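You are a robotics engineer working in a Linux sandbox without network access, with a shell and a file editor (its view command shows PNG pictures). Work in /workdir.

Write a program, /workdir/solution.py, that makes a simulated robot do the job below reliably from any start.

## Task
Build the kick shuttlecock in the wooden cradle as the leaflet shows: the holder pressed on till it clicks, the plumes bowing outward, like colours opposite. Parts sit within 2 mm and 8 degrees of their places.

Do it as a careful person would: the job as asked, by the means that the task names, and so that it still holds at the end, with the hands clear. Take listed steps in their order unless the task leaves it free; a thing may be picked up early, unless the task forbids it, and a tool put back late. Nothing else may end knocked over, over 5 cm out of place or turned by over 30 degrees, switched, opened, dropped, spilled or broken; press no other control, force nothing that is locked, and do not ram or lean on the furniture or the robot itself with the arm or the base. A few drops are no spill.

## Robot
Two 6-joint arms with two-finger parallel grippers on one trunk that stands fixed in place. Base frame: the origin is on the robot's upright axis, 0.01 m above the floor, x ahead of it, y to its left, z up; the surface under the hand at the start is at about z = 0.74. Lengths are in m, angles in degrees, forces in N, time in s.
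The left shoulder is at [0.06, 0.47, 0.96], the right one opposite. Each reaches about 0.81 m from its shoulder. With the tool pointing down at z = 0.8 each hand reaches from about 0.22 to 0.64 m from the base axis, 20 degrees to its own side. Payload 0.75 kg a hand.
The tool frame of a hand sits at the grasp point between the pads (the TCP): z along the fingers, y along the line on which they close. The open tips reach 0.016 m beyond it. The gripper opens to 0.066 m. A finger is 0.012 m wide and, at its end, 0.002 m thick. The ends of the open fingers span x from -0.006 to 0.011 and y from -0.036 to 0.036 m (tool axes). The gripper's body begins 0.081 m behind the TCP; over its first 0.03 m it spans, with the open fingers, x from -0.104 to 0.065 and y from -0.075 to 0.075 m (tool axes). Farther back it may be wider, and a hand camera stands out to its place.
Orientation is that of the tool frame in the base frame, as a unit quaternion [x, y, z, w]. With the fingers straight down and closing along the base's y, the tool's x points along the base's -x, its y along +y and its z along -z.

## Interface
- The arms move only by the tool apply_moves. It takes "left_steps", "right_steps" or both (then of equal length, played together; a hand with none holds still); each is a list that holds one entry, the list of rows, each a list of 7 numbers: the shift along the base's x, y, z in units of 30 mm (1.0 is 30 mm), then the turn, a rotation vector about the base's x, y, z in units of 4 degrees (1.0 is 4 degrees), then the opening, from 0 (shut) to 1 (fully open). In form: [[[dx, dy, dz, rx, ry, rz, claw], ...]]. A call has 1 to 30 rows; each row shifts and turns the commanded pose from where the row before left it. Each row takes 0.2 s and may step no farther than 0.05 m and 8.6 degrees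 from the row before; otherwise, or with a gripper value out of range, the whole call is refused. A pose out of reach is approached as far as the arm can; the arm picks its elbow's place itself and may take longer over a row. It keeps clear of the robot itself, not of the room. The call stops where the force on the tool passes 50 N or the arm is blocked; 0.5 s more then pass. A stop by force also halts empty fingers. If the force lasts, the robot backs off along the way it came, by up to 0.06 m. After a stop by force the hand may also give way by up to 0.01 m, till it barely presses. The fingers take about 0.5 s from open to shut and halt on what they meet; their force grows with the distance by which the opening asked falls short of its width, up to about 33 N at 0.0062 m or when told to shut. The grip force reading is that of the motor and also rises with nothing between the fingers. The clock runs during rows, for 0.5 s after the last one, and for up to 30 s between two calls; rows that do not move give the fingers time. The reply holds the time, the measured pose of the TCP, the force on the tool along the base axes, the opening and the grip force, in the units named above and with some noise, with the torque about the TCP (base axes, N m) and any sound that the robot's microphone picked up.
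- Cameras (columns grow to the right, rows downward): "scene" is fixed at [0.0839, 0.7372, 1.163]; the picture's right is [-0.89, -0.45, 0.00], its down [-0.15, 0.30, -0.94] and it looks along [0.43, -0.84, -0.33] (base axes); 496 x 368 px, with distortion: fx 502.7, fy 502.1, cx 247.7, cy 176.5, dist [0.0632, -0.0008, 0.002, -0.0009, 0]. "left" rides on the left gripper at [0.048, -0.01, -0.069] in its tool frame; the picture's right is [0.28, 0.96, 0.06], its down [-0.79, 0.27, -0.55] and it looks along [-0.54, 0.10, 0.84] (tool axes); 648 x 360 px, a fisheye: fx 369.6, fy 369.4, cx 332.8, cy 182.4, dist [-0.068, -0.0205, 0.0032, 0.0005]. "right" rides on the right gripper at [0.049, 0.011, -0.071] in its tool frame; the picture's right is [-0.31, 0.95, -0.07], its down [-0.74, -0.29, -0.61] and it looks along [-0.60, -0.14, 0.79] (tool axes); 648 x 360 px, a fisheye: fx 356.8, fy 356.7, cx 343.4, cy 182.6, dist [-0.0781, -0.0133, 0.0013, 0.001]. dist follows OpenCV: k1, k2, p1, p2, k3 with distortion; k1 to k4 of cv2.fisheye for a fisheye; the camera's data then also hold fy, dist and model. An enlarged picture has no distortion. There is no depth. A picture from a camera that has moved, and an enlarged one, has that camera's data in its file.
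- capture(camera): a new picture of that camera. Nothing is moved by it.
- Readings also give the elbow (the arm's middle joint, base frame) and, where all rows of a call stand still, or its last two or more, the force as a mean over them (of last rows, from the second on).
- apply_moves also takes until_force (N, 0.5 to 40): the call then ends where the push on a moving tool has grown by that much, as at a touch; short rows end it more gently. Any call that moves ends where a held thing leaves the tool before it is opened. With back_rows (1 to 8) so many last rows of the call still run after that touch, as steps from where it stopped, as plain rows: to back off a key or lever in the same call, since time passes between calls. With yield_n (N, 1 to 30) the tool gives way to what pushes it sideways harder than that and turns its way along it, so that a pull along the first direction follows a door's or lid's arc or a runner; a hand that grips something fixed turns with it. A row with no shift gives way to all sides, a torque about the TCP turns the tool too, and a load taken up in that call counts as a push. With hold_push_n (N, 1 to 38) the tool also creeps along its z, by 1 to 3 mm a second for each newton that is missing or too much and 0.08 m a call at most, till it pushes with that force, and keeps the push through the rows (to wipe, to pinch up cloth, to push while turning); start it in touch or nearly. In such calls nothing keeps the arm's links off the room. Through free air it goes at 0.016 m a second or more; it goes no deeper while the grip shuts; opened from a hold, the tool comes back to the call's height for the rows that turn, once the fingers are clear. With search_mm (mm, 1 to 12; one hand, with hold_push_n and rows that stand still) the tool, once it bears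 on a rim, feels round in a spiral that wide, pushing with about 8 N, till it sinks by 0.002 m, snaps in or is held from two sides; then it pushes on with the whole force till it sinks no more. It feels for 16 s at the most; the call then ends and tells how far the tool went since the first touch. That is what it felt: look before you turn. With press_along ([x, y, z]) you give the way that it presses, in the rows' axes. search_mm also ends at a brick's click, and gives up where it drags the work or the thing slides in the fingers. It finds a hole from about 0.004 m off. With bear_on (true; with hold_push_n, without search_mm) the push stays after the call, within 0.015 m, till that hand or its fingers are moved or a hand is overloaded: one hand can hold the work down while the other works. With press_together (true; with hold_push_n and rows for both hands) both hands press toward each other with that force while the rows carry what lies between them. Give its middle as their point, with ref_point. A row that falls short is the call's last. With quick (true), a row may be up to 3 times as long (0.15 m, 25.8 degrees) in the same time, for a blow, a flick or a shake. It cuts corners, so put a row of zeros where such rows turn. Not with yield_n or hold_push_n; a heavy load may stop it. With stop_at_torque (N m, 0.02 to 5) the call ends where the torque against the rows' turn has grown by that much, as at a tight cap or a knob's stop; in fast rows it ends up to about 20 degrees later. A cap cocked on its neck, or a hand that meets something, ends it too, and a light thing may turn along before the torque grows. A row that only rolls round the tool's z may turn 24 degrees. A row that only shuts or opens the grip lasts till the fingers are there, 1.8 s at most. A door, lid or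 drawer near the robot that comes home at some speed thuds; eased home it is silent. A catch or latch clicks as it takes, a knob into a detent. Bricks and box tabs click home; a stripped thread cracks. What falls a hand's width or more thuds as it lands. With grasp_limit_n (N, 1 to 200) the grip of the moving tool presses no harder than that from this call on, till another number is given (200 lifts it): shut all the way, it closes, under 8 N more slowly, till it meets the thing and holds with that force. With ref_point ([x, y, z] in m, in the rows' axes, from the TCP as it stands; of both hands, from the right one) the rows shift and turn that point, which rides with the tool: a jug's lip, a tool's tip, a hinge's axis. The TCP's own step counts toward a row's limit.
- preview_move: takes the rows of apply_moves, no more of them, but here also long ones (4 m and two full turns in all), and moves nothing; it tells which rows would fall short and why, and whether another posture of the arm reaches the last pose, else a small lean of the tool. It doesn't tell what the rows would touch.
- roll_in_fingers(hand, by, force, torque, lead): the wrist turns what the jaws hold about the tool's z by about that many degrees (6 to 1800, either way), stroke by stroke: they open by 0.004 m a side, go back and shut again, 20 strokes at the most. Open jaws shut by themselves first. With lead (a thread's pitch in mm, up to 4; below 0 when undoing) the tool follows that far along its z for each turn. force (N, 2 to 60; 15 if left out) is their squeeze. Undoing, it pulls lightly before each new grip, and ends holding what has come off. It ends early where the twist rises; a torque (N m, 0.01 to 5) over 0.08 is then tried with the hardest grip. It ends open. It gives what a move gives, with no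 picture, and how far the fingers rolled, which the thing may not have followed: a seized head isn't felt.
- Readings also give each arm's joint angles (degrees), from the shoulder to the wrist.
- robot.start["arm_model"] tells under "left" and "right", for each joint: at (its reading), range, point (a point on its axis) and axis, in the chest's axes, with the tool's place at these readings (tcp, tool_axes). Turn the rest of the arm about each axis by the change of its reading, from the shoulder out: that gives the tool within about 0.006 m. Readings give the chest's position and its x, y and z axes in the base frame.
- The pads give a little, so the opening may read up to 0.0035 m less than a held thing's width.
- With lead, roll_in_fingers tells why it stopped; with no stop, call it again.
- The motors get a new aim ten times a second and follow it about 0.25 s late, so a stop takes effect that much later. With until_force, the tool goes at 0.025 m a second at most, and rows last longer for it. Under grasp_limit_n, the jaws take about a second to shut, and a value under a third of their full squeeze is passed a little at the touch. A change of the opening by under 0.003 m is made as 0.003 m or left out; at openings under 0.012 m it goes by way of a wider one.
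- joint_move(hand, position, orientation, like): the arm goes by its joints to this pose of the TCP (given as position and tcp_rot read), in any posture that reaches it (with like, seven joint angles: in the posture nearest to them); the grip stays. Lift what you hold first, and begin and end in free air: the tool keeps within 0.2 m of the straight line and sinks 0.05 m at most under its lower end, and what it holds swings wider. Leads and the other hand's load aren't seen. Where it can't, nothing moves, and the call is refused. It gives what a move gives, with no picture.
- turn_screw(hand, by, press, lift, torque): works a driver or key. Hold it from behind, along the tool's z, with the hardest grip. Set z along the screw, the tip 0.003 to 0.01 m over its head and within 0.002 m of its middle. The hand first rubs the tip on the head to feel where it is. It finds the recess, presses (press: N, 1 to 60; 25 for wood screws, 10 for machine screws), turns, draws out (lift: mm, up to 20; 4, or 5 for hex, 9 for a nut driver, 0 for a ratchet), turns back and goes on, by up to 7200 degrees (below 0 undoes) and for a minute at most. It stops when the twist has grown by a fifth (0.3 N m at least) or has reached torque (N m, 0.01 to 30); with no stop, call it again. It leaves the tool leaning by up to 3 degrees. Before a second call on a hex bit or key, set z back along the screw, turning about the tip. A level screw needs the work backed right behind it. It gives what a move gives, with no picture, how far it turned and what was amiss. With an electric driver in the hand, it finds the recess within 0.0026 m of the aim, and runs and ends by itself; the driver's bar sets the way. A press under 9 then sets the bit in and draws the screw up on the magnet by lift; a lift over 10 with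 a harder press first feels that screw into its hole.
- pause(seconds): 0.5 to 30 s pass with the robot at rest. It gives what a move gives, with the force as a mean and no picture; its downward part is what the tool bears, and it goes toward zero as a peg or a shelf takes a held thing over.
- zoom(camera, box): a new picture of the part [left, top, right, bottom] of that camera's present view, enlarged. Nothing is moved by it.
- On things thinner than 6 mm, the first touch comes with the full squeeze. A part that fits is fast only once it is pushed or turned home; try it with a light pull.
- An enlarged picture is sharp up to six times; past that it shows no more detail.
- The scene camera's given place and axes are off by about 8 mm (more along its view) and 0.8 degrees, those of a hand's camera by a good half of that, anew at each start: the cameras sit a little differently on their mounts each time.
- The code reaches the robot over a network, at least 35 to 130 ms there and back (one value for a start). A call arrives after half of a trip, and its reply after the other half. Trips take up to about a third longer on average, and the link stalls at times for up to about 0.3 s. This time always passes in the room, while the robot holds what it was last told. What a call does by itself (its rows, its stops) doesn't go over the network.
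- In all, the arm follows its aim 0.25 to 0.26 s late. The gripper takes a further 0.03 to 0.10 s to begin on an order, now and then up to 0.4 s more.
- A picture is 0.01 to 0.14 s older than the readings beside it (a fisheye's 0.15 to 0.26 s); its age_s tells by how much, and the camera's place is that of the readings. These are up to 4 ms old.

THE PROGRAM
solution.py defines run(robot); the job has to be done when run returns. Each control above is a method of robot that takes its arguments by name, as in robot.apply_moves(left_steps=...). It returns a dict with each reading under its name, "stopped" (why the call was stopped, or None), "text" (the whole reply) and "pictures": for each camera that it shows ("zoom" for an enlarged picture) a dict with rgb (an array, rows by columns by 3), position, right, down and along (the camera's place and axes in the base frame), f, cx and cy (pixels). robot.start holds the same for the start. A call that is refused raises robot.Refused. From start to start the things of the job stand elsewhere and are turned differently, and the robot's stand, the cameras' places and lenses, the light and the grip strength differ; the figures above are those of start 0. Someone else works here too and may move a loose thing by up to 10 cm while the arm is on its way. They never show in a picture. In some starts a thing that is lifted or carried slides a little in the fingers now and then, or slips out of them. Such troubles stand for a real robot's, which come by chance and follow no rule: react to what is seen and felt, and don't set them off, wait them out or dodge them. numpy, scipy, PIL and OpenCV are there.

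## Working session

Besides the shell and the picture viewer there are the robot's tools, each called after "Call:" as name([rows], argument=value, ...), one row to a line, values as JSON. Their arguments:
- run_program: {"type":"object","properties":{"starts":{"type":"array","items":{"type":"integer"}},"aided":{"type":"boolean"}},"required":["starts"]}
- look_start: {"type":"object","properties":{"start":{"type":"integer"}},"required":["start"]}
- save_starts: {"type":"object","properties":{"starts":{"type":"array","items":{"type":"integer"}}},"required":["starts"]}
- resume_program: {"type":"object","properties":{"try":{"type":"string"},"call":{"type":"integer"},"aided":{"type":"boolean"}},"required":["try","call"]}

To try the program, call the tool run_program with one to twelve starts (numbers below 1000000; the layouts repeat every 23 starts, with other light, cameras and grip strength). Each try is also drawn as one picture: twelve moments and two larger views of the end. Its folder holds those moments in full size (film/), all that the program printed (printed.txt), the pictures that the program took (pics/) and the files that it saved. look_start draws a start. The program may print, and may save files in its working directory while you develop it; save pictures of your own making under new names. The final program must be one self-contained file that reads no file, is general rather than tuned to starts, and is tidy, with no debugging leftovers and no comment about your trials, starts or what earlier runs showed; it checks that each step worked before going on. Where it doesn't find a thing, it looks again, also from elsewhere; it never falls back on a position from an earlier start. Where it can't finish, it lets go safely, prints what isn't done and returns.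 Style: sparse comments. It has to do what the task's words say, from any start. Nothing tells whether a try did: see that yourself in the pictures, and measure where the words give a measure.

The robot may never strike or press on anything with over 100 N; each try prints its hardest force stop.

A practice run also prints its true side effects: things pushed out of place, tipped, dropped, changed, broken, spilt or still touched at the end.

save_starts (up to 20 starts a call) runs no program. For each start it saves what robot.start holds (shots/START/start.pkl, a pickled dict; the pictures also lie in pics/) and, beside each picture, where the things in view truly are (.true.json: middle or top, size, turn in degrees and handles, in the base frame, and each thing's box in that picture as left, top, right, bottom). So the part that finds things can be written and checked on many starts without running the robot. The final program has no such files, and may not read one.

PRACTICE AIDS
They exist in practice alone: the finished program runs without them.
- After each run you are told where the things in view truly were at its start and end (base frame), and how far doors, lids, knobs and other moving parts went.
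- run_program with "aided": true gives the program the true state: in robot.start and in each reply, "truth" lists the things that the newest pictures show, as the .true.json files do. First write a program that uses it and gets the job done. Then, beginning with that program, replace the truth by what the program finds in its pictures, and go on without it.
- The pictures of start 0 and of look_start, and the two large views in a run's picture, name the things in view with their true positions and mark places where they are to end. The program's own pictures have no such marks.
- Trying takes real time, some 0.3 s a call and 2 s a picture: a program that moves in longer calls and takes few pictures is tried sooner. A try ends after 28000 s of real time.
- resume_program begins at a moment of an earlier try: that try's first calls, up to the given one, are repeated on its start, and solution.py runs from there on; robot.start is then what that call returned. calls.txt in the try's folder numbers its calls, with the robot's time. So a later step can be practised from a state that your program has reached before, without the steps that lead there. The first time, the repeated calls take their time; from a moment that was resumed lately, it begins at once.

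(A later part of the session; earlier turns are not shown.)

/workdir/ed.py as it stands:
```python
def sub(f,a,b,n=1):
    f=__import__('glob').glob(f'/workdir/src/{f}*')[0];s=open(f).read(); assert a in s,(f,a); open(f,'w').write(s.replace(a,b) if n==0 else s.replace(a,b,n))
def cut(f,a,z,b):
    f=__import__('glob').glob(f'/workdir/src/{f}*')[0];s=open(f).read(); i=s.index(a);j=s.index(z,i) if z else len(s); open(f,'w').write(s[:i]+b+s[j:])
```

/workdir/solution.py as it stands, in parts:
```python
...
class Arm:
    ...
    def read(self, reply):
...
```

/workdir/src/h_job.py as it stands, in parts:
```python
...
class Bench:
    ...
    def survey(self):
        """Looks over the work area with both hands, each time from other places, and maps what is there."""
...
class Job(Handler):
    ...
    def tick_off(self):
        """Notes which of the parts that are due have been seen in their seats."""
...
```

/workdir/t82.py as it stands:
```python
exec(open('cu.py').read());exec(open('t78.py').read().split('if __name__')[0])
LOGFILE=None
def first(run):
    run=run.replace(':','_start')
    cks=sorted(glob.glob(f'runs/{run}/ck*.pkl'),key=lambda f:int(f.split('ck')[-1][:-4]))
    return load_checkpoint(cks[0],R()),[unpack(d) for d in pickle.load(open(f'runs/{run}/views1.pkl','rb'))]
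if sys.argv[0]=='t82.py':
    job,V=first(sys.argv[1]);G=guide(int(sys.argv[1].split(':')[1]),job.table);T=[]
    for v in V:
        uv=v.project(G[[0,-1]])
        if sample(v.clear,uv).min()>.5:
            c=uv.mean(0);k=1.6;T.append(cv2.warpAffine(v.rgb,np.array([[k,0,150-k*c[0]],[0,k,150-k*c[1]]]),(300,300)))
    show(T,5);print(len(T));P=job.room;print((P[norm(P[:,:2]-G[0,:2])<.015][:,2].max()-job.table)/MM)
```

View /tmp/m.png

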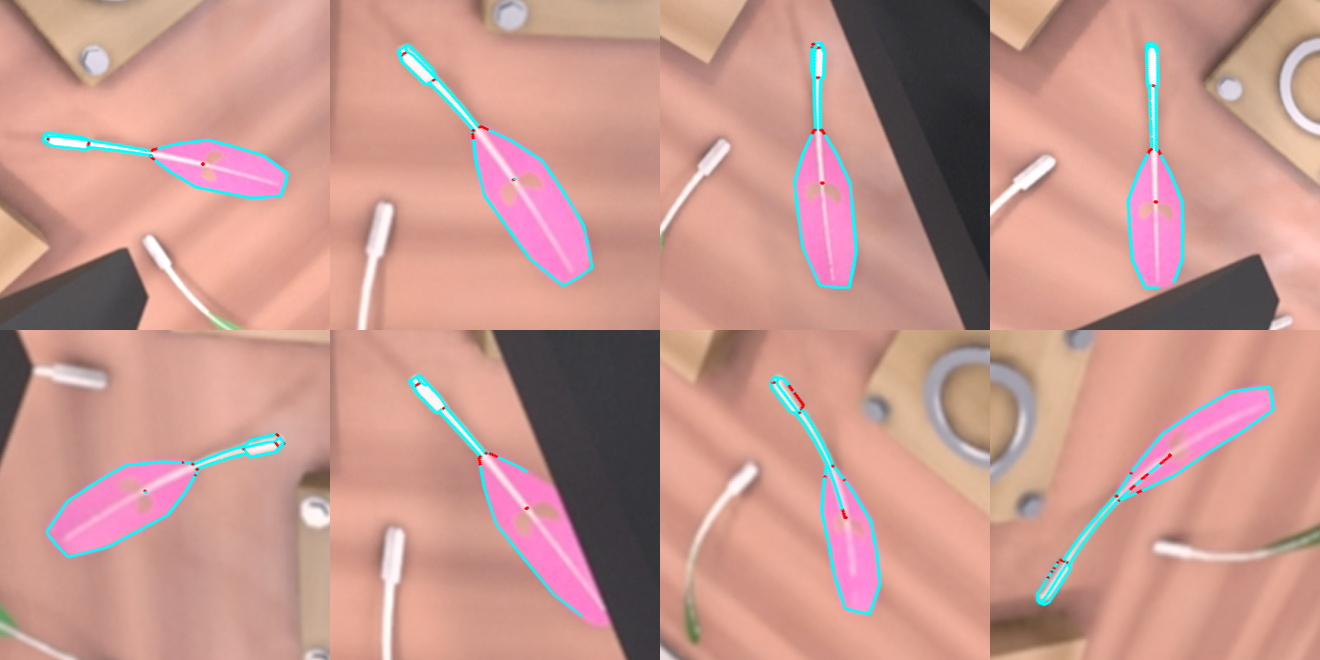

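```bash
cd /workdir; cat build.sh; cat e.sh; wc -l src/*.py; grep -n "tried" src/e_find.py
```

```text
#!/bin/bash
# ./build.sh [exp.py]  dev build;  ./build.sh final
if [ "$1" = final ]; then cat src/[a-z]_*.py | grep -v '# dev$' | sed -E 's/^  (.*)  # dedent$/\1/' > solution.py; else cat src/[a-z]_*.py src/dev.py $@ > solution.py; fi
python -m py_compile solution.py
#!/bin/bash
cd /workdir; python -c "exec(open('/tmp/e.py').read())" && ./build.sh
   171 src/a_geom.py
   373 src/b_arm.py
   117 src/c_shape.py
   195 src/d_fit.py
   120 src/dev.py
   270 src/e_find.py
   122 src/f_room.py
   196 src/g_plan.py
   622 src/h_job.py
  2186 total
142:        found, tried = [], 0
164:                tried += 1
167:            if len(sure()) >= count or tried == 10:
```

```bash
cd /workdir; cat src/h_job.py
```

```text
# ---------------------------------------------------------------- the bench

SURVEY = np.radians([
    (15, -5, 110, -10, 70, -70), (15, 5, 110, -35, 35, -50), (15, 40, 40, 30, 115, -25), (15, 25, 75, -10, 110, -10),
    (60, 45, 40, -40, 80, -10), (50, 15, 85, 10, 85, -45), (50, 0, 115, 40, 40, -5), (20, 15, 90, 20, 90, 10),
    (15, 5, 100, 10, 100, 20), (15, 5, 105, 35, 45, 25), (60, 15, 80, -15, 100, 30), (35, 35, 50, 10, 60, 105),
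    (70, 30, 60, -40, 95, 145)])
SPIN = turn('z', np.arange(0, 360, 15) * DEG)


class Bench:
    """The arms, the parts and the room round them."""

    def __init__(self, robot):
        self.arms = {side: Arm(robot, side) for side in SIDES}
        self.arms['left'].other, self.arms['right'].other = self.arms['right'], self.arms['left']
        self.cradle, self.foot, self.holder = Cradle(), Foot(), Holder()
        self.washer = Disc('steel washer', 'steel', 13.76, 2, 9)
        self.red, self.yellow = Disc('red disc', 'red', 17.65, 3, 11), Disc('yellow disc', 'yellow', 17.65, 3, 14)
        self.plumes = [Plume(vane) for vane in ('pink', 'pink', 'green', 'green')]
        self.parts = [self.cradle, self.foot, self.holder, self.red, self.yellow, *self.plumes, self.washer]
        self.order = [self.foot, self.washer, self.red, self.yellow, self.holder, *self.plumes]
        self.decoys, self.marks, self.table, self.edges, self.room = [], None, 0.745, None, np.zeros((0, 3))
        self.postures, self.rng = SURVEY, np.random.default_rng(0)

    @property
    def clicked(self):
        """Whether the holder has clicked, which makes it one with the foot and the discs."""
        return any(arm.clicked for arm in self.arms.values())

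    def known(self):
        return [p for p in self.parts if p.T is not None] + self.decoys

    def loose(self):
        return [p for p in self.order if p.T is not None and p.seat is None and not p.hand]

    def seated(self):
        return [p for p in self.order if p.seat is not None]

    def where(self, part):
        return self.arms[part.hand].T @ part.T if part.hand else part.T

    def skin(self, part):
        return apply(self.where(part), part.shape.skin * part.scale)

    def seats(self, part):
        """What a part goes on, and its free seats there."""
        if part not in self.plumes:
            base, floor = (self.cradle, FLOOR) if part is self.foot or self.clicked else (self.foot, 0)
            return base, shifted(SPIN[::6 if part is self.holder else 1], (floor + part.level) * part.mm * UP)
        seats = part.sockets[part.vane == 'pink'::2]
        taken = [p.seat for p in self.seated() if p is not part]
        return self.holder, np.array([T for T in seats if not any(np.allclose(T, other) for other in taken)])

    def crown(self, sockets):
        """The points that plumes will take up in these sockets."""
        plume = self.plumes[0]
        poses = self.cradle.T @ shifted(plume.sockets[sockets], (FLOOR + self.holder.level) * plume.mm * UP)
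        return apply(poses, plume.shape.skin * plume.scale).reshape(-1, 3)

    def seat_of(self, part):
        """The seat in which a part sits, or None."""
        base, seats = self.seats(part)
        for seat, miss in zip(seats, between(seats, inv(base.T) @ part.T)):
            if norm(miss[:2]) < 3 * MM and abs(miss[2]) < 2 * MM and norm(miss[3:6 if part in self.plumes else 5]) < part.lean * DEG:
                return seat
        return None

    def displaced(self, views):
        """The parts, from the top of the stack down, that the views do not show in their seats."""
        seated, out = self.seated(), []
        doubts = {p: SEATED if p in self.plumes else FIRM / 3 for p in seated}
        fit({self.cradle: FIXED, **doubts}, showing(views, self.foot.T[:3, 3] + 0.04 * UP), 3 * MM, self.known(), 1.5 * MM)
        log('  stack', snap('stack', showing(views, self.foot.T[:3, 3] + 0.04 * UP)[::-1]))  # dev
        for part in seated[::-1]:
            log('   ', part.name, part.match, part.seen, between(part.seat, inv(self.seats(part)[0].T) @ part.T) / MD)  # dev
            if part.belied(FAIR) or self.seat_of(part) is None:
                out.append(part)
            if part not in self.plumes and (self.clicked or part not in out):
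                break
        return out

    def survey(self):
        """Looks over the work area with both hands, each time from other places, and maps what is there."""
        views, postures = [], self.postures
        self.postures = SURVEY + self.rng.normal(0, [5, 2, 2, 6, 5, 10], SURVEY.shape) * DEG
        for arm in self.arms.values():
            self.go(arm.other, PARK)
            self.spread(arm, OPEN)
            for q in postures[self.space(arm).clearance(postures) > 0.9 * AMPLE]:
                if strain(arm.chain, q) < HOPELESS:
                    self.go(arm, q)
                    views.append(arm.zoom(np.array([0, -0.1, 1]), 0.6))
        if self.marks is None:
            self.marks = calibrate(list(self.arms.values()), views)
        for part in self.displaced(views) if self.seated() else ():
            part.seat = None
        self.recognise(views)
        colour_map.cache_clear()
        blurred_map.cache_clear()
        self.room = room_points(height_map(views, self.table, [p for p in self.parts if p.T is not None]), self.table, self.marks)
        self.edges = table_edges(views, self.cradle.T[:3, 3])
        keep_views(self, views)  # dev

    def recognise(self, views):
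        """Finds the cradle and each loose part in these views."""
        first = self.cradle.T is None
        for part in self.parts[not first:]:
            twins = [p for p in self.parts if p.name == part.name and p.seat is None]
            if part in twins[:1]:
                others = [p for p in self.known() if p not in twins]
                hints = [T for p in twins for T in (p.T, *p.aims) if T is not None]
                count = len(twins) + (2 - len(self.decoys[:2])) * (part is self.washer)
                found = part.search(views, self.table - (0.02 if part is self.cradle else 0.004), others, hints, count, first)
                for twin in twins:
                    twin.T = None
                for twin, body in zip(twins, self.washers(found) if part is self.washer else found):
                    twin.T, twin.scale = part.upright(body.T), body.scale
            if self.cradle.T is None:
                raise Trouble('the cradle is not to be seen')
            self.table = self.cradle.T[2, 3]
        if first:
            known = [p for p in self.parts if p.T is not None]
            scale = np.median([p.scale for p in known])
            for part in self.parts:
                part.scale = scale
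            for part in known:
                fit({part: freedom(part.T)}, showing(views, part.T[:3, 3]), 2 * MM, known)
            yaw = np.arctan2(self.cradle.T[1, 0], self.cradle.T[0, 0])
            self.cradle.T = self.cradle.T @ turn('z', wrap(yaw, np.pi / 2) - yaw)
            self.table = self.cradle.T[2, 3]

    def washers(self, found):
        """The washer lies beside the coloured discs; steel discs that lie beside each other belong to another kit."""
        def beside(body, others):
            return sum(norm(o.T[:3, 3] - body.T[:3, 3]) < 0.082 for o in others if o is not body and o.T is not None)

        steel = [b for b in found if b.match > SURE] + self.decoys
        merit = {b: b.match - GOOD + beside(b, (self.red, self.yellow)) / 5 - beside(b, steel) / 2 for b in found}
        best = [b for b in sorted(found, key=merit.get) if merit[b] > 0 and b.match > 0.5][-1:]
        self.decoys = [b for b in steel if b not in best]
        return best

    def space(self, arm, part=None, beside=None, opening=None):
        """The room of an arm as things stand or, given a part, for pinching that; beside stands for the other arm."""
        points, load = [self.room], None
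        for body in self.known():
            if body is not part and body.hand == arm.side:
                load = apply(body.T, thinned(body.shape.skin * body.scale, 5 * MM))
            elif body is not part:
                points.append(self.skin(body))
        if beside is not None or not part:
            points.append(arm_points(arm.other, arm.other.q) if beside is None else beside)
        narrow = round(part.opening - STROKE if part else arm.gap, 3)
        wide = max(opening or narrow + STROKE * bool(part), narrow)
        return Space(arm, self.table, self.edges, np.concatenate(points), hand_shape(wide, wide - narrow), load)

    def cramped(self, arm, opening=None):
        return self.space(arm, opening=opening).clearance(arm.q[None])[0] < AMPLE / 2

    def go(self, arm, q):
        if np.isnan(q).any():
            raise Trouble(f'a pose is out of the {arm.side} arm\'s reach')
        if np.abs(q - arm.q).max() > 2 * DEG:
            for stop in self.space(arm).path(q):
                arm.swing(stop)

    def spread(self, arm, opening):
        if opening > arm.opening and self.cramped(arm, opening):
            self.go(arm, PARK)
        arm.grip(opening)

    def watch(self, part, point, rival, poses, nearest):
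        """Puts the free hand's camera where it sees a held part at the first of these tool poses, clear of all of them."""
        arm = self.arms[part.hand]
        postures = [q for q in (arm.q, *arm.chain.ik(np.array(poses))) if not np.isnan(q).any()]
        screens = [Body(hand_shape(round(arm.gap, 3)), poses[0])] + [p for p in self.plumes if p.seat is not None]
        heights = np.linspace(0, 1, 12) ** 2 * 2 * part.shape.middle[2] / MM
        marks = np.r_[apply(poses[0] @ part.T, [part.axis_at(h)[:3, 3] for h in heights]), point + square(12, 0) * MM]
        room = cKDTree(self.room)

        def hides(eye):
            hidden = room.query(np.linspace(marks, eye, 40), distance_upper_bound=4 * MM)[0].min(0) < 1
            for body in screens:
                local = apply(inv(body.T), np.r_[marks, [eye]]) / body.scale
                hidden |= body.shape.crossed(local[:-1], local[-1], 2.5 * MM).any(1)
            return hidden

        self.spread(arm.other, OPEN)
        space = self.space(arm.other, beside=np.concatenate([arm_points(arm, q) for q in postures]))
        self.go(arm.other, space.viewpoint(point, rival, hides, nearest))


# ---------------------------------------------------------------- handling the parts

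HOVER = 0.024


class Lost(Trouble):
    def __init__(self, part):
        super().__init__(f'the {part.name} is not where it was expected')


class Handler(Bench):
    def prospects(self, part, seats):
        """For each arm and grasp, the cost of getting the part from there into one of the seats."""
        G, awkward = grasps(part).held, grasps(part).held_cost
        handover = handover_cost(part, G, G)
        best = direct = {arm: awkward + self.seating(arm, part, seats[:, None] @ G).min(0) for arm in self.arms.values()}
        for _ in range(3):
            best = {arm: np.minimum(direct[arm], awkward + (handover + best[arm.other]).min(1)) for arm in direct}
        log('  direct', np.array([d.min() for d in direct.values()]))  # dev
        return best

    def seating(self, arm, part, poses, beside=None):
        """The cost of putting a part in, for each tool pose at which it would be in its seat."""
        return self.space(arm, part, beside).cost(shifted(poses, part.rest * part.mm * UP), HOVER + (part.entry - part.rest) * part.mm)

    def best_pick(self, part, prospects, limit=HOPELESS):
        """The cost, arm, grasp and opening of the best way to pick a part up."""
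        best, skin = (limit, None, None, None), thinned(part.shape.skin * part.scale, 8 * MM)
        for askew in part.skews:
            for arm, onward in prospects.items():
                if onward.min() + abs(askew) / 8 < best[0]:
                    g = grasps(part, askew) if askew else grasps(part)
                    cost = g.first_cost + (onward - g.held_cost)[g.becomes]
                    able, space = cost < best[0], self.space(arm, part, opening=g.opening)
                    if able.any():
                        cost[able] += space.cost(part.T @ g.first[able], 0.04, 0.022)
                        able = cost < best[0]
                        cost[able] += space.shove(apply(part.T, skin), apply(part.T @ g.swing[able], skin)) / (3 * MM)
                    if cost.min() < best[0]:
                        best = cost.min(), arm, g.first[cost.argmin()], g.opening
        return best

    def look_at(self, arm, body):
        return arm.look(apply(self.where(body), body.shape.middle), body.shape.radius + 12 * MM)

    def close_on(self, arm, part, grasp):
        """From a little way off, brings the open fingers round a part by sight and shuts them, slowly if it has to turn."""
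        body = Body(part.shape, self.where(part), part.scale)
        others = [p for p in self.known() if p is not part]
        for spread, reach, back, within in ((NEAR, 5, 16, 1.5), (FIRM, 2, 5, 1), (FIRM, 2, 0, 0.6), (FIRM, 2, 0, 0.8)):
            view = self.look_at(arm, body)
            fit({body: spread}, [view], reach * MM, others, 0.01 * MM)
            log('  close', part.name, body.match, round(body.seen), between(self.where(part), body.T) / MD, snap('close', [view]))  # dev
            if body.belied(FAIR if spread is NEAR else FAINT):
                raise Lost(part)
            goal = backed(body.T @ grasp, back * MM)
            lowest = apply(goal, np.concatenate(hand_shape(arm.opening).pieces))[:, 2].min()
            if not arm.settle(shifted(goal, max(self.table + 0.2 * MM - lowest, 0) * UP), PINCH, within * MM, 5):
                raise Trouble(f'something keeps the {arm.side} hand from the {part.name}')
        askew = arm.opening > part.opening + MM
        while askew and arm.opening > 7 * MM:
            arm.grip(arm.opening - 3.2 * MM)
        arm.grip(0, part.squeeze)
        part.T, part.hand = inv(arm.T) @ body.T, arm.side
        part.T = part.pinched()

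    def refit(self, part, views, reach, wobble, starts, stack=()):
        """Fits a part and the stack to the views; where the part matches badly, it is tried from other starts too."""
        doubts = {part: HELD if part.hand else SEATED, **{p: FIXED if p is self.cradle else FIRM for p in stack}}
        first, best, choice = {p: p.T for p in doubts}, -1, None
        for k, T in enumerate([part.T, *starts]):
            for p in doubts:
                p.T = T if p is part else first[p]
            fit(doubts, views, (10 + k % 2 * 10) * MM if k else reach, self.known(), wobble)
            if part.merit > best:
                best, choice = part.merit + 0.05, {p: (p.T, p.match, p.seen) for p in doubts}
            if choice[part][1] > SURE - k / 300:
                break
        for p in doubts:
            p.T, p.match, p.seen = choice[p]
        log('  refit', part.name, part.match, round(part.seen), k, np.array([p.match for p in stack]), np.ravel([v.shift / MM for v in views]).round(1), snap(part.name, views, doubts if k else None, wobble))  # dev
< truncated lines 277-328 >
... 0.9 * AMPLE:
                if self.space(giver.other, part, arm_points(giver, q[0, k], False)).clearance(p[:, k]).min() > 0.9 * AMPLE:
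                    log('handover', cost[k], q[0, k] / DEG, p[0, k] / DEG, places[k], apply(grasp, PINCH) / MM)  # dev
                    return q[0, k]
        raise Trouble(f'there is no room to hand the {part.name} over')

    def hand_over(self, part, grasp):
        """Passes a part to the other hand, unless that sees it lie otherwise than was planned for."""
        giver, posture = self.arms[part.hand], self.meeting(part, grasp)
        taker, planned = giver.other, part.T @ grasp
        self.go(taker, PARK)
        taker.grip(part.opening)
        self.go(giver, posture)
        self.go(taker, taker.chain.ik(backed(giver.T @ planned, 0.05)))
        self.check_hold(part, True)
        change = between(planned, part.T @ grasp)
        if norm(change[:3]) < 12 * MM and norm(change[3:]) < 10 * DEG:
            self.go(taker, taker.chain.ik(backed(giver.T @ planned, 0.05)))
            held = part.T
            self.close_on(taker, part, grasp)
            if not part.fills(taker.gap) or taker.gap > part.width * part.mm + 2 * MM:
                part.T, part.hand = held, giver.side
                raise Trouble(f'the {taker.side} hand has not got hold of the {part.name}')
            giver.grip(part.opening)
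            giver.glide(backed(giver.T, 0.045))
            self.check_hold(part, True)

    def regrasp(self, part, seats, prospects):
        """Hands a part to and fro until it can go into one of the seats; gives that seat's number."""
        for _ in range(6):
            arm = self.arms[part.hand]
            direct = self.seating(arm, part, seats @ inv(part.T))
            taken = self.takings(part, prospects[arm.other])
            log('  direct or taken', direct.min(), taken.min())  # dev
            if direct.min() < min(taken.min() + 0.5, HOPELESS):
                return direct.argmin()
            if taken.min() < HOPELESS:
                self.hand_over(part, grasps(part).held[taken.argmin()])
        raise Trouble(f'no grasp gets the {part.name} into its place')

    def put_down(self, part):
        """Lays a held part on a free spot of the table, as flat as the grasp allows."""
        arm = self.arms[part.hand]
        self.go(arm.other, PARK)
        space, skin = self.space(arm, part, self.crown(range(4))), apply(part.T, thinned(part.shape.skin * part.scale, 0.01))
        x, y, heading, lean = self.rng.uniform((0.25, -0.4, 0, -50 * DEG), (0.6, 0.4, 2 * np.pi, 50 * DEG), (20000, 4)).T
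        T = turn('z', heading) @ turn('y', np.pi + lean)
        solid = np.r_[apply(part.T, np.concatenate(part.shape.pieces) * part.scale), space.corners]
        height = self.table + 1.5 * MM - reduce(np.minimum, (T[:, 2, :3] @ corner for corner in solid))
        T = shifted(T, np.c_[x, y, height])
        ground = cKDTree(space.coarse.data[:, :2])
        room = reduce(np.minimum, (np.minimum(ground.query(laid, distance_upper_bound=0.04)[0], -overhang(self.edges, laid) / 2)
                                   for laid in (apply(T, point)[:, :2] for point in skin)))
        cost = 300 * (height - height.min()) + np.exp(2.5 - room / 0.01) + 3 * strain(arm.chain, arm.chain.ik(T))
        best = np.argsort(cost)[:300]
        T, cost = T[best], cost[best] + space.cost(T[best], 0.04)
        log('put down', part.name, cost.min(), T[cost.argmin(), :3, 2:].T.ravel(), height[best][cost.argmin()] - self.table, room[best][cost.argmin()])  # dev
        if cost.min() > HOPELESS:
            raise Trouble(f'there is no room to put the {part.name} down')
        self.go(arm, arm.chain.ik(shifted(T[cost.argmin()], 0.04 * UP)))
        arm.settle(T[cost.argmin()], PINCH, 2 * MM, 3)
        part.T, part.hand = self.where(part), None
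        arm.grip(part.opening + STROKE)
        arm.glide(short_of(arm.T))

    def free_hands(self, keep=()):
        """Gets the hands clear of things; a part that is still held is looked at anew if it is one to keep, else put down."""
        held = {self.arms[p.hand]: p for p in self.parts if p.hand}
        for arm in sorted(self.arms.values(), key=held.__contains__):
            if arm in held and not held[arm].fills(arm.gap):
                part = held.pop(arm)
                part.T = part.hand = None
            if arm not in held and not arm.opening:
                arm.grip(round(max(arm.gap, 3 * MM) + STROKE, 3))
            if self.cramped(arm):
                arm.glide(shifted(arm.T, 0.03 * UP) if arm in held else backed(arm.T, 0.04) if held else short_of(arm.T))
        for arm, part in held.items():
            if part in keep:
                self.check_hold(part)
            else:
                self.put_down(part)


# ---------------------------------------------------------------- the job

PATIENCE = 10


class Job(Handler):
    def due(self):
        """The like parts of the first step that is not done."""
        rest = [p for p in self.order if p.seat is None]
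        return [p for p in rest if p.name == rest[0].name]

    def measure(self, part, base, seat, reach, earlier=()):
        """Fits a part and the stack to a picture from each hand; gives its offset from the seat, and the pictures."""
        middle = (self.where(part)[:3, 3] + apply(base.T, seat[:3, 3])) / 2 + min(part.shape.middle[2], 0.04) * UP
        views = [arm.look(middle, min(part.shape.radius + 0.03, 0.075)) for arm in self.arms.values()]
        stack = [self.cradle] + [p for p in self.seated() if p in (self.foot, self.yellow, self.holder)][-2:]
        self.refit(part, [*earlier, *views], reach, 1.5 * MM, part.slips(20) if part.hand else part.aims, stack)
        if part.match < FAIR or part.hand and not part.fills(self.arms[part.hand].gap):
            raise Lost(part)
        if base.belied(FAINT):
            raise Lost(base)
        miss = between(seat, inv(base.T) @ self.where(part))
        log('    off', miss / MD, *([self.arms[part.hand].wrench[:3], part.pivot / MM] if part.hand else []))  # dev
        return miss, {view.side: view for view in views}

    def insert(self, part, base, seat):
        """Brings a held part down to where it is let go or pressed, while the other hand watches."""
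        arm, entry, rest = self.arms[part.hand], part.entry * part.mm, part.rest * part.mm
        mouth = apply(base.T, seat[:3, 3] + entry * UP)

        def goal(height):
            return base.T @ shifted(seat, height * UP) @ inv(part.T)

        def new_view(rival, earlier=()):
            self.watch(part, mouth, rival, [goal(entry), goal(rest), backed(goal(rest), 0.045), goal(entry + HOVER)], 0.085)
            return self.measure(part, base, seat, 5 * MM, earlier)[1][arm.other.side]

        def step(height, within, tries, earlier=()):
            target = goal(height)
            if height < entry:
                target = shifted(arm.T, apply(target, part.T[:3, 3]) - self.where(part)[:3, 3])
            elif self.seating(arm, part, goal(0), arm_points(arm.other, arm.other.q)) > 2 * planned + 4:
                raise Trouble(f'the {part.name} has turned in the fingers')
            arm.settle(target, part.T[:3, 3], np.array(within) * MM, tries)
            return self.measure(part, base, seat, 1.5 * MM, earlier)

        def lined_up(side):
            miss = step(rest if rest > entry else entry + 2.5 * MM, (0.45, 0.45, 1), 6, [side])[0]
            return norm(miss[:2]) < 0.6 * MM and miss[2] < entry + 4 * MM

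        def enters():
            for _ in range(2):
                miss = step(entry - 4 * MM, (1, 1, 1.5), 1)[0]
                if miss[2] < entry - min(entry / 5, 2 * MM) and norm(miss[:2]) < 2.2 * MM:
                    return True
                if norm(miss[:2]) > 1.5 * MM:
                    break
            return norm(miss[:2]) < 0.8 * MM and part is self.holder

        planned = self.seating(arm, part, goal(0))
        hover = shifted(goal(entry + HOVER), base.T[:3, :2] @ (2.5 * seat[:2, 3]))
        self.go(arm.other, PARK)
        self.go(arm, arm.chain.ik(hover))
        new_view(apply(goal(entry), arm.mount[:3, 3]))
        log('insert', part.name, arm.side, planned, arm.q / DEG, arm.other.q / DEG)  # dev
        for _ in range(4):
            side = step(entry + 8 * MM, (2, 2, 3), 4)[1][arm.other.side]
            new_view(side.T[:3, 3], [side])
            if any(lined_up(side) for _ in range(4)) and (rest > entry or enters()):
                break
        else:
            raise Trouble(f'the {part.name} does not go in')
        if part in self.plumes:
            arm.glide(shifted(arm.T, apply(goal(0), part.T[:3, 3]) - self.where(part)[:3, 3]))

    def release(self, part, base, seat):
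        """Lets go of a part and draws back; the holder is first pressed till it clicks, the foot if it lies on the ring."""
        arm, point, pinch = self.arms[part.hand], part.T[:3, 3], part.pivot

        def height():
            part.T = part.aims[0]
            return self.measure(part, base, seat, 3 * MM)[0][2]

        def way_home():
            return apply(base.T @ seat, pinch) - apply(arm.T, PINCH)

        part.T, part.hand = self.where(part), None
        for force in (16, 24, 32, 40) if part is self.holder else ():
            arm.press(point, force, way_home())
            if self.clicked or way_home()[2] > 4 * MM:
                break
        arm.grip(part.opening)
        for force in (22, 28, 32) if part is self.foot else ():
            if height() < 1.2 * MM:
                break
            arm.grip(0)
            arm.press(point, force, way_home())
            arm.grip(part.opening)
        arm.glide(backed(arm.T, 0.045))
        height()
        if self.seat_of(part) is None:
            raise Trouble(f'the {part.name} is not in its place')

    def easiest_pick(self, part, limit=HOPELESS):
        return self.best_pick(part, {arm: grasps(part).held_cost for arm in self.arms.values()}, limit)

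    def in_the_way(self, part):
        """Whether a part lies loose where the shuttlecock is built."""
        return part in self.loose() and norm(self.skin(part)[:, :2] - self.cradle.T[:2, 3]).min() < 21 * part.mm

    def hemmed_in(self, part):
        """Whether a loose plume will be much harder to pick up from under those that go in before it."""
        if part not in self.plumes or part not in self.loose():
            return False
        room, limit = self.room, self.easiest_pick(part)[0] + 3.5
        self.room = np.r_[room, self.crown([1, 3] + [0] * (part.vane == 'green'))]
        later, self.room = self.easiest_pick(part, limit)[0], room
        log('  hemmed', part.name, limit, later) if later >= limit else 0  # dev
        return limit <= later < HOPELESS

    def make_room(self, setbacks):
        """Lays parts of later steps aside where they would hinder the work or be hindered by it."""
        for part in self.order:
            if part not in self.due() and (self.in_the_way(part) or setbacks < 4 and self.seated() and self.hemmed_in(part)):
                self.take(part, *self.easiest_pick(part))
                self.lift(part)
                self.put_down(part)
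                self.survey()

    def mount(self, choices):
        """Puts one of these like parts in its place; the far socket is filled before the near one."""
        base, seats = self.seats(choices[0])
        seats = seats[seats[:, 0, 3] > seats[:, 0, 3].max() - MM]
        part = max(choices, key=lambda p: bool(p.hand))
        prospects = self.prospects(part, base.T @ seats)
        if not part.hand:
            choices = [p for p in choices if self.in_the_way(p)] or choices
            picks = {p: self.best_pick(p, prospects) for p in choices if p.T is not None}
            if not picks:
                raise Trouble(f'the {part.name} is not to be seen')
            part = min(picks, key=lambda p: picks[p][0])
            self.take(part, *picks[part])
            misses = norm(between(base.T @ seats, self.where(part)) / doubt(6, 15)[:6])
            if part is self.holder and self.clicked and misses.min() < 1:
                return self.release(part, base, seats[misses.argmin()])
            self.lift(part)
        seat = seats[self.regrasp(part, base.T @ seats, prospects)]
        checkpoint(self, 'held ' + part.name)  # dev
        part.aims = base.T @ seat @ part.outcomes()
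        self.insert(part, base, seat)
        self.release(part, base, seat)
        for arm in self.arms.values():
            arm.failures.clear()

    def tick_off(self):
        """Notes which of the parts that are due have been seen in their seats."""
        for part in (p for p in self.loose() if p in self.due()):
            if part not in self.plumes:
                yaw = angle_about(part.T[:3, 2], part.T[:3, 0], self.cradle.T[:3, 0])
                part.T = part.T @ turn('z', yaw if part.shape.round else yaw - wrap(yaw, np.pi / 2))
            part.seat = self.seat_of(part)
            checkpoint(self, 'done ' + part.name) if part.seat is not None else 0  # dev

    def build(self, setbacks):
        """Takes stock, goes through the leaflet's steps from the first that is not done, and takes stock again."""
        self.free_hands(self.due() if setbacks % 3 else ())
        if not any(p.hand for p in self.parts):
            if not DEV.pop('known', False):  # dev
              self.survey()  # dedent
            self.tick_off()
            self.make_room(setbacks)
        if self.due():
            while self.due():
                self.mount(self.due())
                self.tick_off()
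                if self.seated() == [self.foot]:
                    self.make_room(0)
            self.survey()
            self.tick_off()
        for part in self.due():
            raise Trouble(f'the {part.name} has not stayed in its place')

    def withdraw(self):
        self.free_hands()
        for arm in self.arms.values():
            self.go(arm, PARK)
            arm.grip(OPEN)


def run(robot):
    Job = dev_job  # dev
    job, failures = Job(robot), Counter()

    def works(action, *arguments):
        try:
            action(*arguments)
        except (Trouble, robot.Refused, ValueError) as trouble:
            print('Trouble:', trouble)
            log('TROUBLE', trouble, where_raised())  # dev
            for arm in job.arms.values():
                arm.failures.append(arm.T)
            return False
        return True

    while not works(job.build, failures[len(job.seated())]):
        failures[len(job.seated())] += 1
        if max(failures.values()) == PATIENCE:
            break
    if not any(works(job.withdraw) for _ in range(4)):
        print('Not done: the hands are not clear.')
    missing = [p.name for p in job.order if p.seat is None]
    print('Not done: ' + ', '.join(missing) if missing else 'The shuttlecock is built.')
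```

```bash
cd /workdir; sed -n 95,185p src/e_find.py; cat t88.py
```

```text
        return pose(R, A[:3, 3] * [1, 0, 1]) @ turn('z', yaw - self.settled(yaw)) @ inv(axis)

    def slips(self, count):
        """Poses in the hand that the part may have slipped to, the likelier ones first."""
        spread = np.sqrt(np.arange(count) / 40) * np.c_[[20 * DEG, 35 * DEG, 6 * MM]]
        swing, roll, slide = np.random.default_rng(0).normal(0, spread)
        axis = self.axis_at(self.pivot[2] / self.mm)
        rolled = self.T @ axis @ turn('z', roll * (not self.shape.round)) @ pose(p=np.outer(slide, UP)) @ inv(axis)
        return pose(p=PINCH) @ turn('y', swing) @ pose(p=-PINCH) @ rolled

    def fills(self, gap):
        """Whether the part can be between fingers that have shut this far."""
        return gap > self.width * self.mm / 4

    def upright(self, T):
        return T

    def outcomes(self):
        return [pose()]

    def marked_at(self, R, place):
        return pose(R, place - R @ self.mark * self.scale)

    def patterns(self, x, y):
        r, (inner, outer) = np.hypot(x, y), self.radii * self.scale
        yield (r >= inner) & (r <= outer), (r < inner - 4 * MM) | (abs(r - outer - 8 * MM) < 4 * MM)

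    def spots(self, views, floor):
        """The places in the work area whose colours look most like this part's."""
        (low, high), cell = np.c_[AREA, (floor, floor + 0.06)], np.array([2.5, 2.5, 4]) * MM
        points = np.stack(np.meshgrid(*map(np.arange, low, high, cell), indexing='ij'), axis=-1)
        colour = np.stack([evidence(views, self.colour, layer) for layer in np.moveaxis(points, 2, 0)], axis=-1)
        score = reduce(np.maximum, (cv2.filter2D(colour, -1, on / on.sum() - off / off.sum())
                                    for on, off in self.patterns(*np.mgrid[-16:17, -16:17] * cell[0])))
        peaks = (score == ndimage.maximum_filter(score, (7, 7, 5))) & (score > 0.12)
        return points[peaks][np.argsort(-score[peaks] * self.promise(views, points[peaks]))]

    def promise(self, views, places):
        return 1

    def guesses(self, views, place, floor, fallen):
        yield pose(p=np.r_[place[:2], floor + 4 * MM])
        for turns in [(0, 0)] + [(yaw, tilt) for yaw in range(0, 360, 40) for tilt in (40, 90, 135)] * fallen:
            yield self.marked_at(Rotation.from_euler('ZY', turns, degrees=True).as_matrix(), place)

    def search(self, views, floor, others, hints, count, first):
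        """Bodies like this one, at the hinted poses or elsewhere above the floor, the best match first."""
        found, tried = [], 0

        def attempt(T, turns=self.lookalikes):
            body = Body(self.shape, T, self.scale)
            fit({body: freedom(T) + first * ANY_SIZE}, showing(views, apply(T, self.mark)), 5 * MM, others)
            mark = apply(body.T, self.mark * body.scale)
            sunk = self.shape.round and apply(body.T, body.scale * self.shape.points)[:, 2].min() < floor
            rivals = [b for b in found if b.shows(self.colour, mark)]
            taken = any(b.shows(self.colour, mark) for b in others if b.shape is not CRADLE or body.match < SURE)
            if not (sunk or taken or any(b.support > body.support for b in rivals)):
                found[:] = [b for b in found if b not in rivals] + [body]
            for vector in turns if body.match > FAIR else ():
                attempt(self.marked_at(body.T[:3, :3] @ rot(np.radians(vector)), mark), ())

        def sure():
            return [b for b in found if b.match > SURE]

        for T in hints:
            attempt(T)
        for place in self.spots(views, floor) if len(sure()) < count else ():
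            near = showing(views, place)
            if len(near) > 1 and not any(b.shows(self.colour, place) for b in sure() + others):
                tried += 1
                for T in self.guesses(near, place, floor, not first):
                    attempt(T)
            if len(sure()) >= count or tried == 10:
                break
        log(self.name, np.sort([b.match for b in found])[::-1])  # dev
        return sorted([b for b in found if b.match > FAIR], key=lambda b: -b.match)


class Cradle(Part):
    lookalikes = (0, 0, 30), (0, 0, 60)

    def __init__(self):
        super().__init__('cradle', CRADLE, 'steel', 15, (20, 26))


class Foot(Part):
    width, grips, squeeze, squash = 7, (18.5,), 2, 0.8 * MM
    entry, rest, lean = 3, 4.5, 3.5

    def __init__(self):
        super().__init__('rubber foot', FOOT, 'black', 7, (0, 17))
exec(open('t82.py').read())
LOGFILE='/tmp/t88.log'
for run in sys.argv[1:]:
    job,V=first(run);old=[p.T for p in job.parts];t=time.time()
    for p in job.parts: p.T,p.scale=None,1.0
    job.decoys,job.table=[],0.745
    job.recognise(V);colour_map.cache_clear();blurred_map.cache_clear()
    print(run,'%.0fs'%(time.time()-t),'holder z %.2f'%job.holder.T[2,2],[('-' if p.T is None else 'new' if T is None else '%.1f/%.0f'%(norm(T[:3,3]-p.T[:3,3])/MM,np.arccos(np.clip(T[:3,2]@p.T[:3,2],-1,1))/DEG)) for p,T in zip(job.parts,old)],flush=True)
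```

```bash
cd /workdir; cat > /tmp/e.py <<'E'
from ed import *
sub('e_', "tried == 10:", "tried == 20:")
sub('h_', """              self.survey()  # dedent
            self.tick_off()
""", """              self.survey()  # dedent
            if not setbacks and any(p.T is None for p in self.parts):
                self.survey()
            self.tick_off()
""")
E
./e.sh; time OMP_NUM_THREADS=1 python t88.py 051:67 051:73 051:82
```

```text
051:67 29s holder z 1.00 ['0.0/0', '0.0/0', '25.2/180', '0.0/0', '0.0/0', '0.0/0', 'new', '0.0/0', '0.0/0', '0.0/0']
051:73 28s holder z 1.00 ['0.0/0', '0.0/0', '0.0/0', '0.0/0', '0.0/0', '0.0/0', '0.0/0', '0.0/0', '0.0/0', '0.0/0']
051:82 27s holder z 1.00 ['0.0/0', '0.0/0', '0.0/0', '0.0/0', '0.0/0', '0.0/0', '0.0/0', '0.0/0', '0.0/0', '0.0/0']
real	1m25.402s
user	1m25.152s
sys	0m0.986s
```

```bash
cd /workdir; ./build.sh final; wc solution.py; python -m pyflakes solution.py 2>&1 | head; grep -n "log(\|snap(\|checkpoint\|DEV\|keep_views\|open(\|pickle" solution.py | head; grep -n "#" solution.py | head -60; python - <<'E'
import ast,re,collections
src=open('/workdir/solution.py').read()
t=ast.parse(src)
names=collections.Counter(re.findall(r'[A-Za-z_]\w*',src))
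for n in ast.walk(t):
    if isinstance(n,(ast.FunctionDef,ast.ClassDef)) and names[n.name]<2: print('unused',n.name)
    if isinstance(n,ast.Name) and isinstance(n.ctx,ast.Store) and names[n.id]<2: print('unused',n.id)
    if isinstance(n,ast.Attribute) and isinstance(n.ctx,ast.Store) and names[n.attr]<2: print('unused attr',n.attr)
    if isinstance(n,(ast.Import,ast.ImportFrom)):
        for a in n.names:
            if names[(a.asname or a.name)]<2: print('unused import',a.name)
print(max(map(len,src.splitlines())))
E
cp solution.py /tmp/final_preview.py; ./build.sh
```

```text
  2038  12796 102132 solution.py
python3.13: No module named pyflakes
848:    return float(np.exp(np.average(np.log((good + 1) / (length + 5)), weights=np.clip(length, 1, 60)))), float(length.sum())
23:# ---------------------------------------------------------------- geometry
174:# ---------------------------------------------------------------- arms and their cameras
179:# Bend of each joint for each metre that the upper arm and forearm reach out, and for a level hand.
424:# ---------------------------------------------------------------- self-calibration
540:# ---------------------------------------------------------------- shapes (sizes in mm)
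657:# ---------------------------------------------------------------- fitting shapes to pictures
659:# So many neighbouring points of an outline share their error.
661:# Ranges of hue, saturation and value, with the leaflet's paper as white.
851:# ---------------------------------------------------------------- finding the parts
1120:# ---------------------------------------------------------------- the room
1242:# ---------------------------------------------------------------- planning
1330:        # A hand that rests on the table with one finger alone shuts above what lies there.
1437:# ---------------------------------------------------------------- the bench
1627:# ---------------------------------------------------------------- handling the parts
1833:# ---------------------------------------------------------------- the job
140
```

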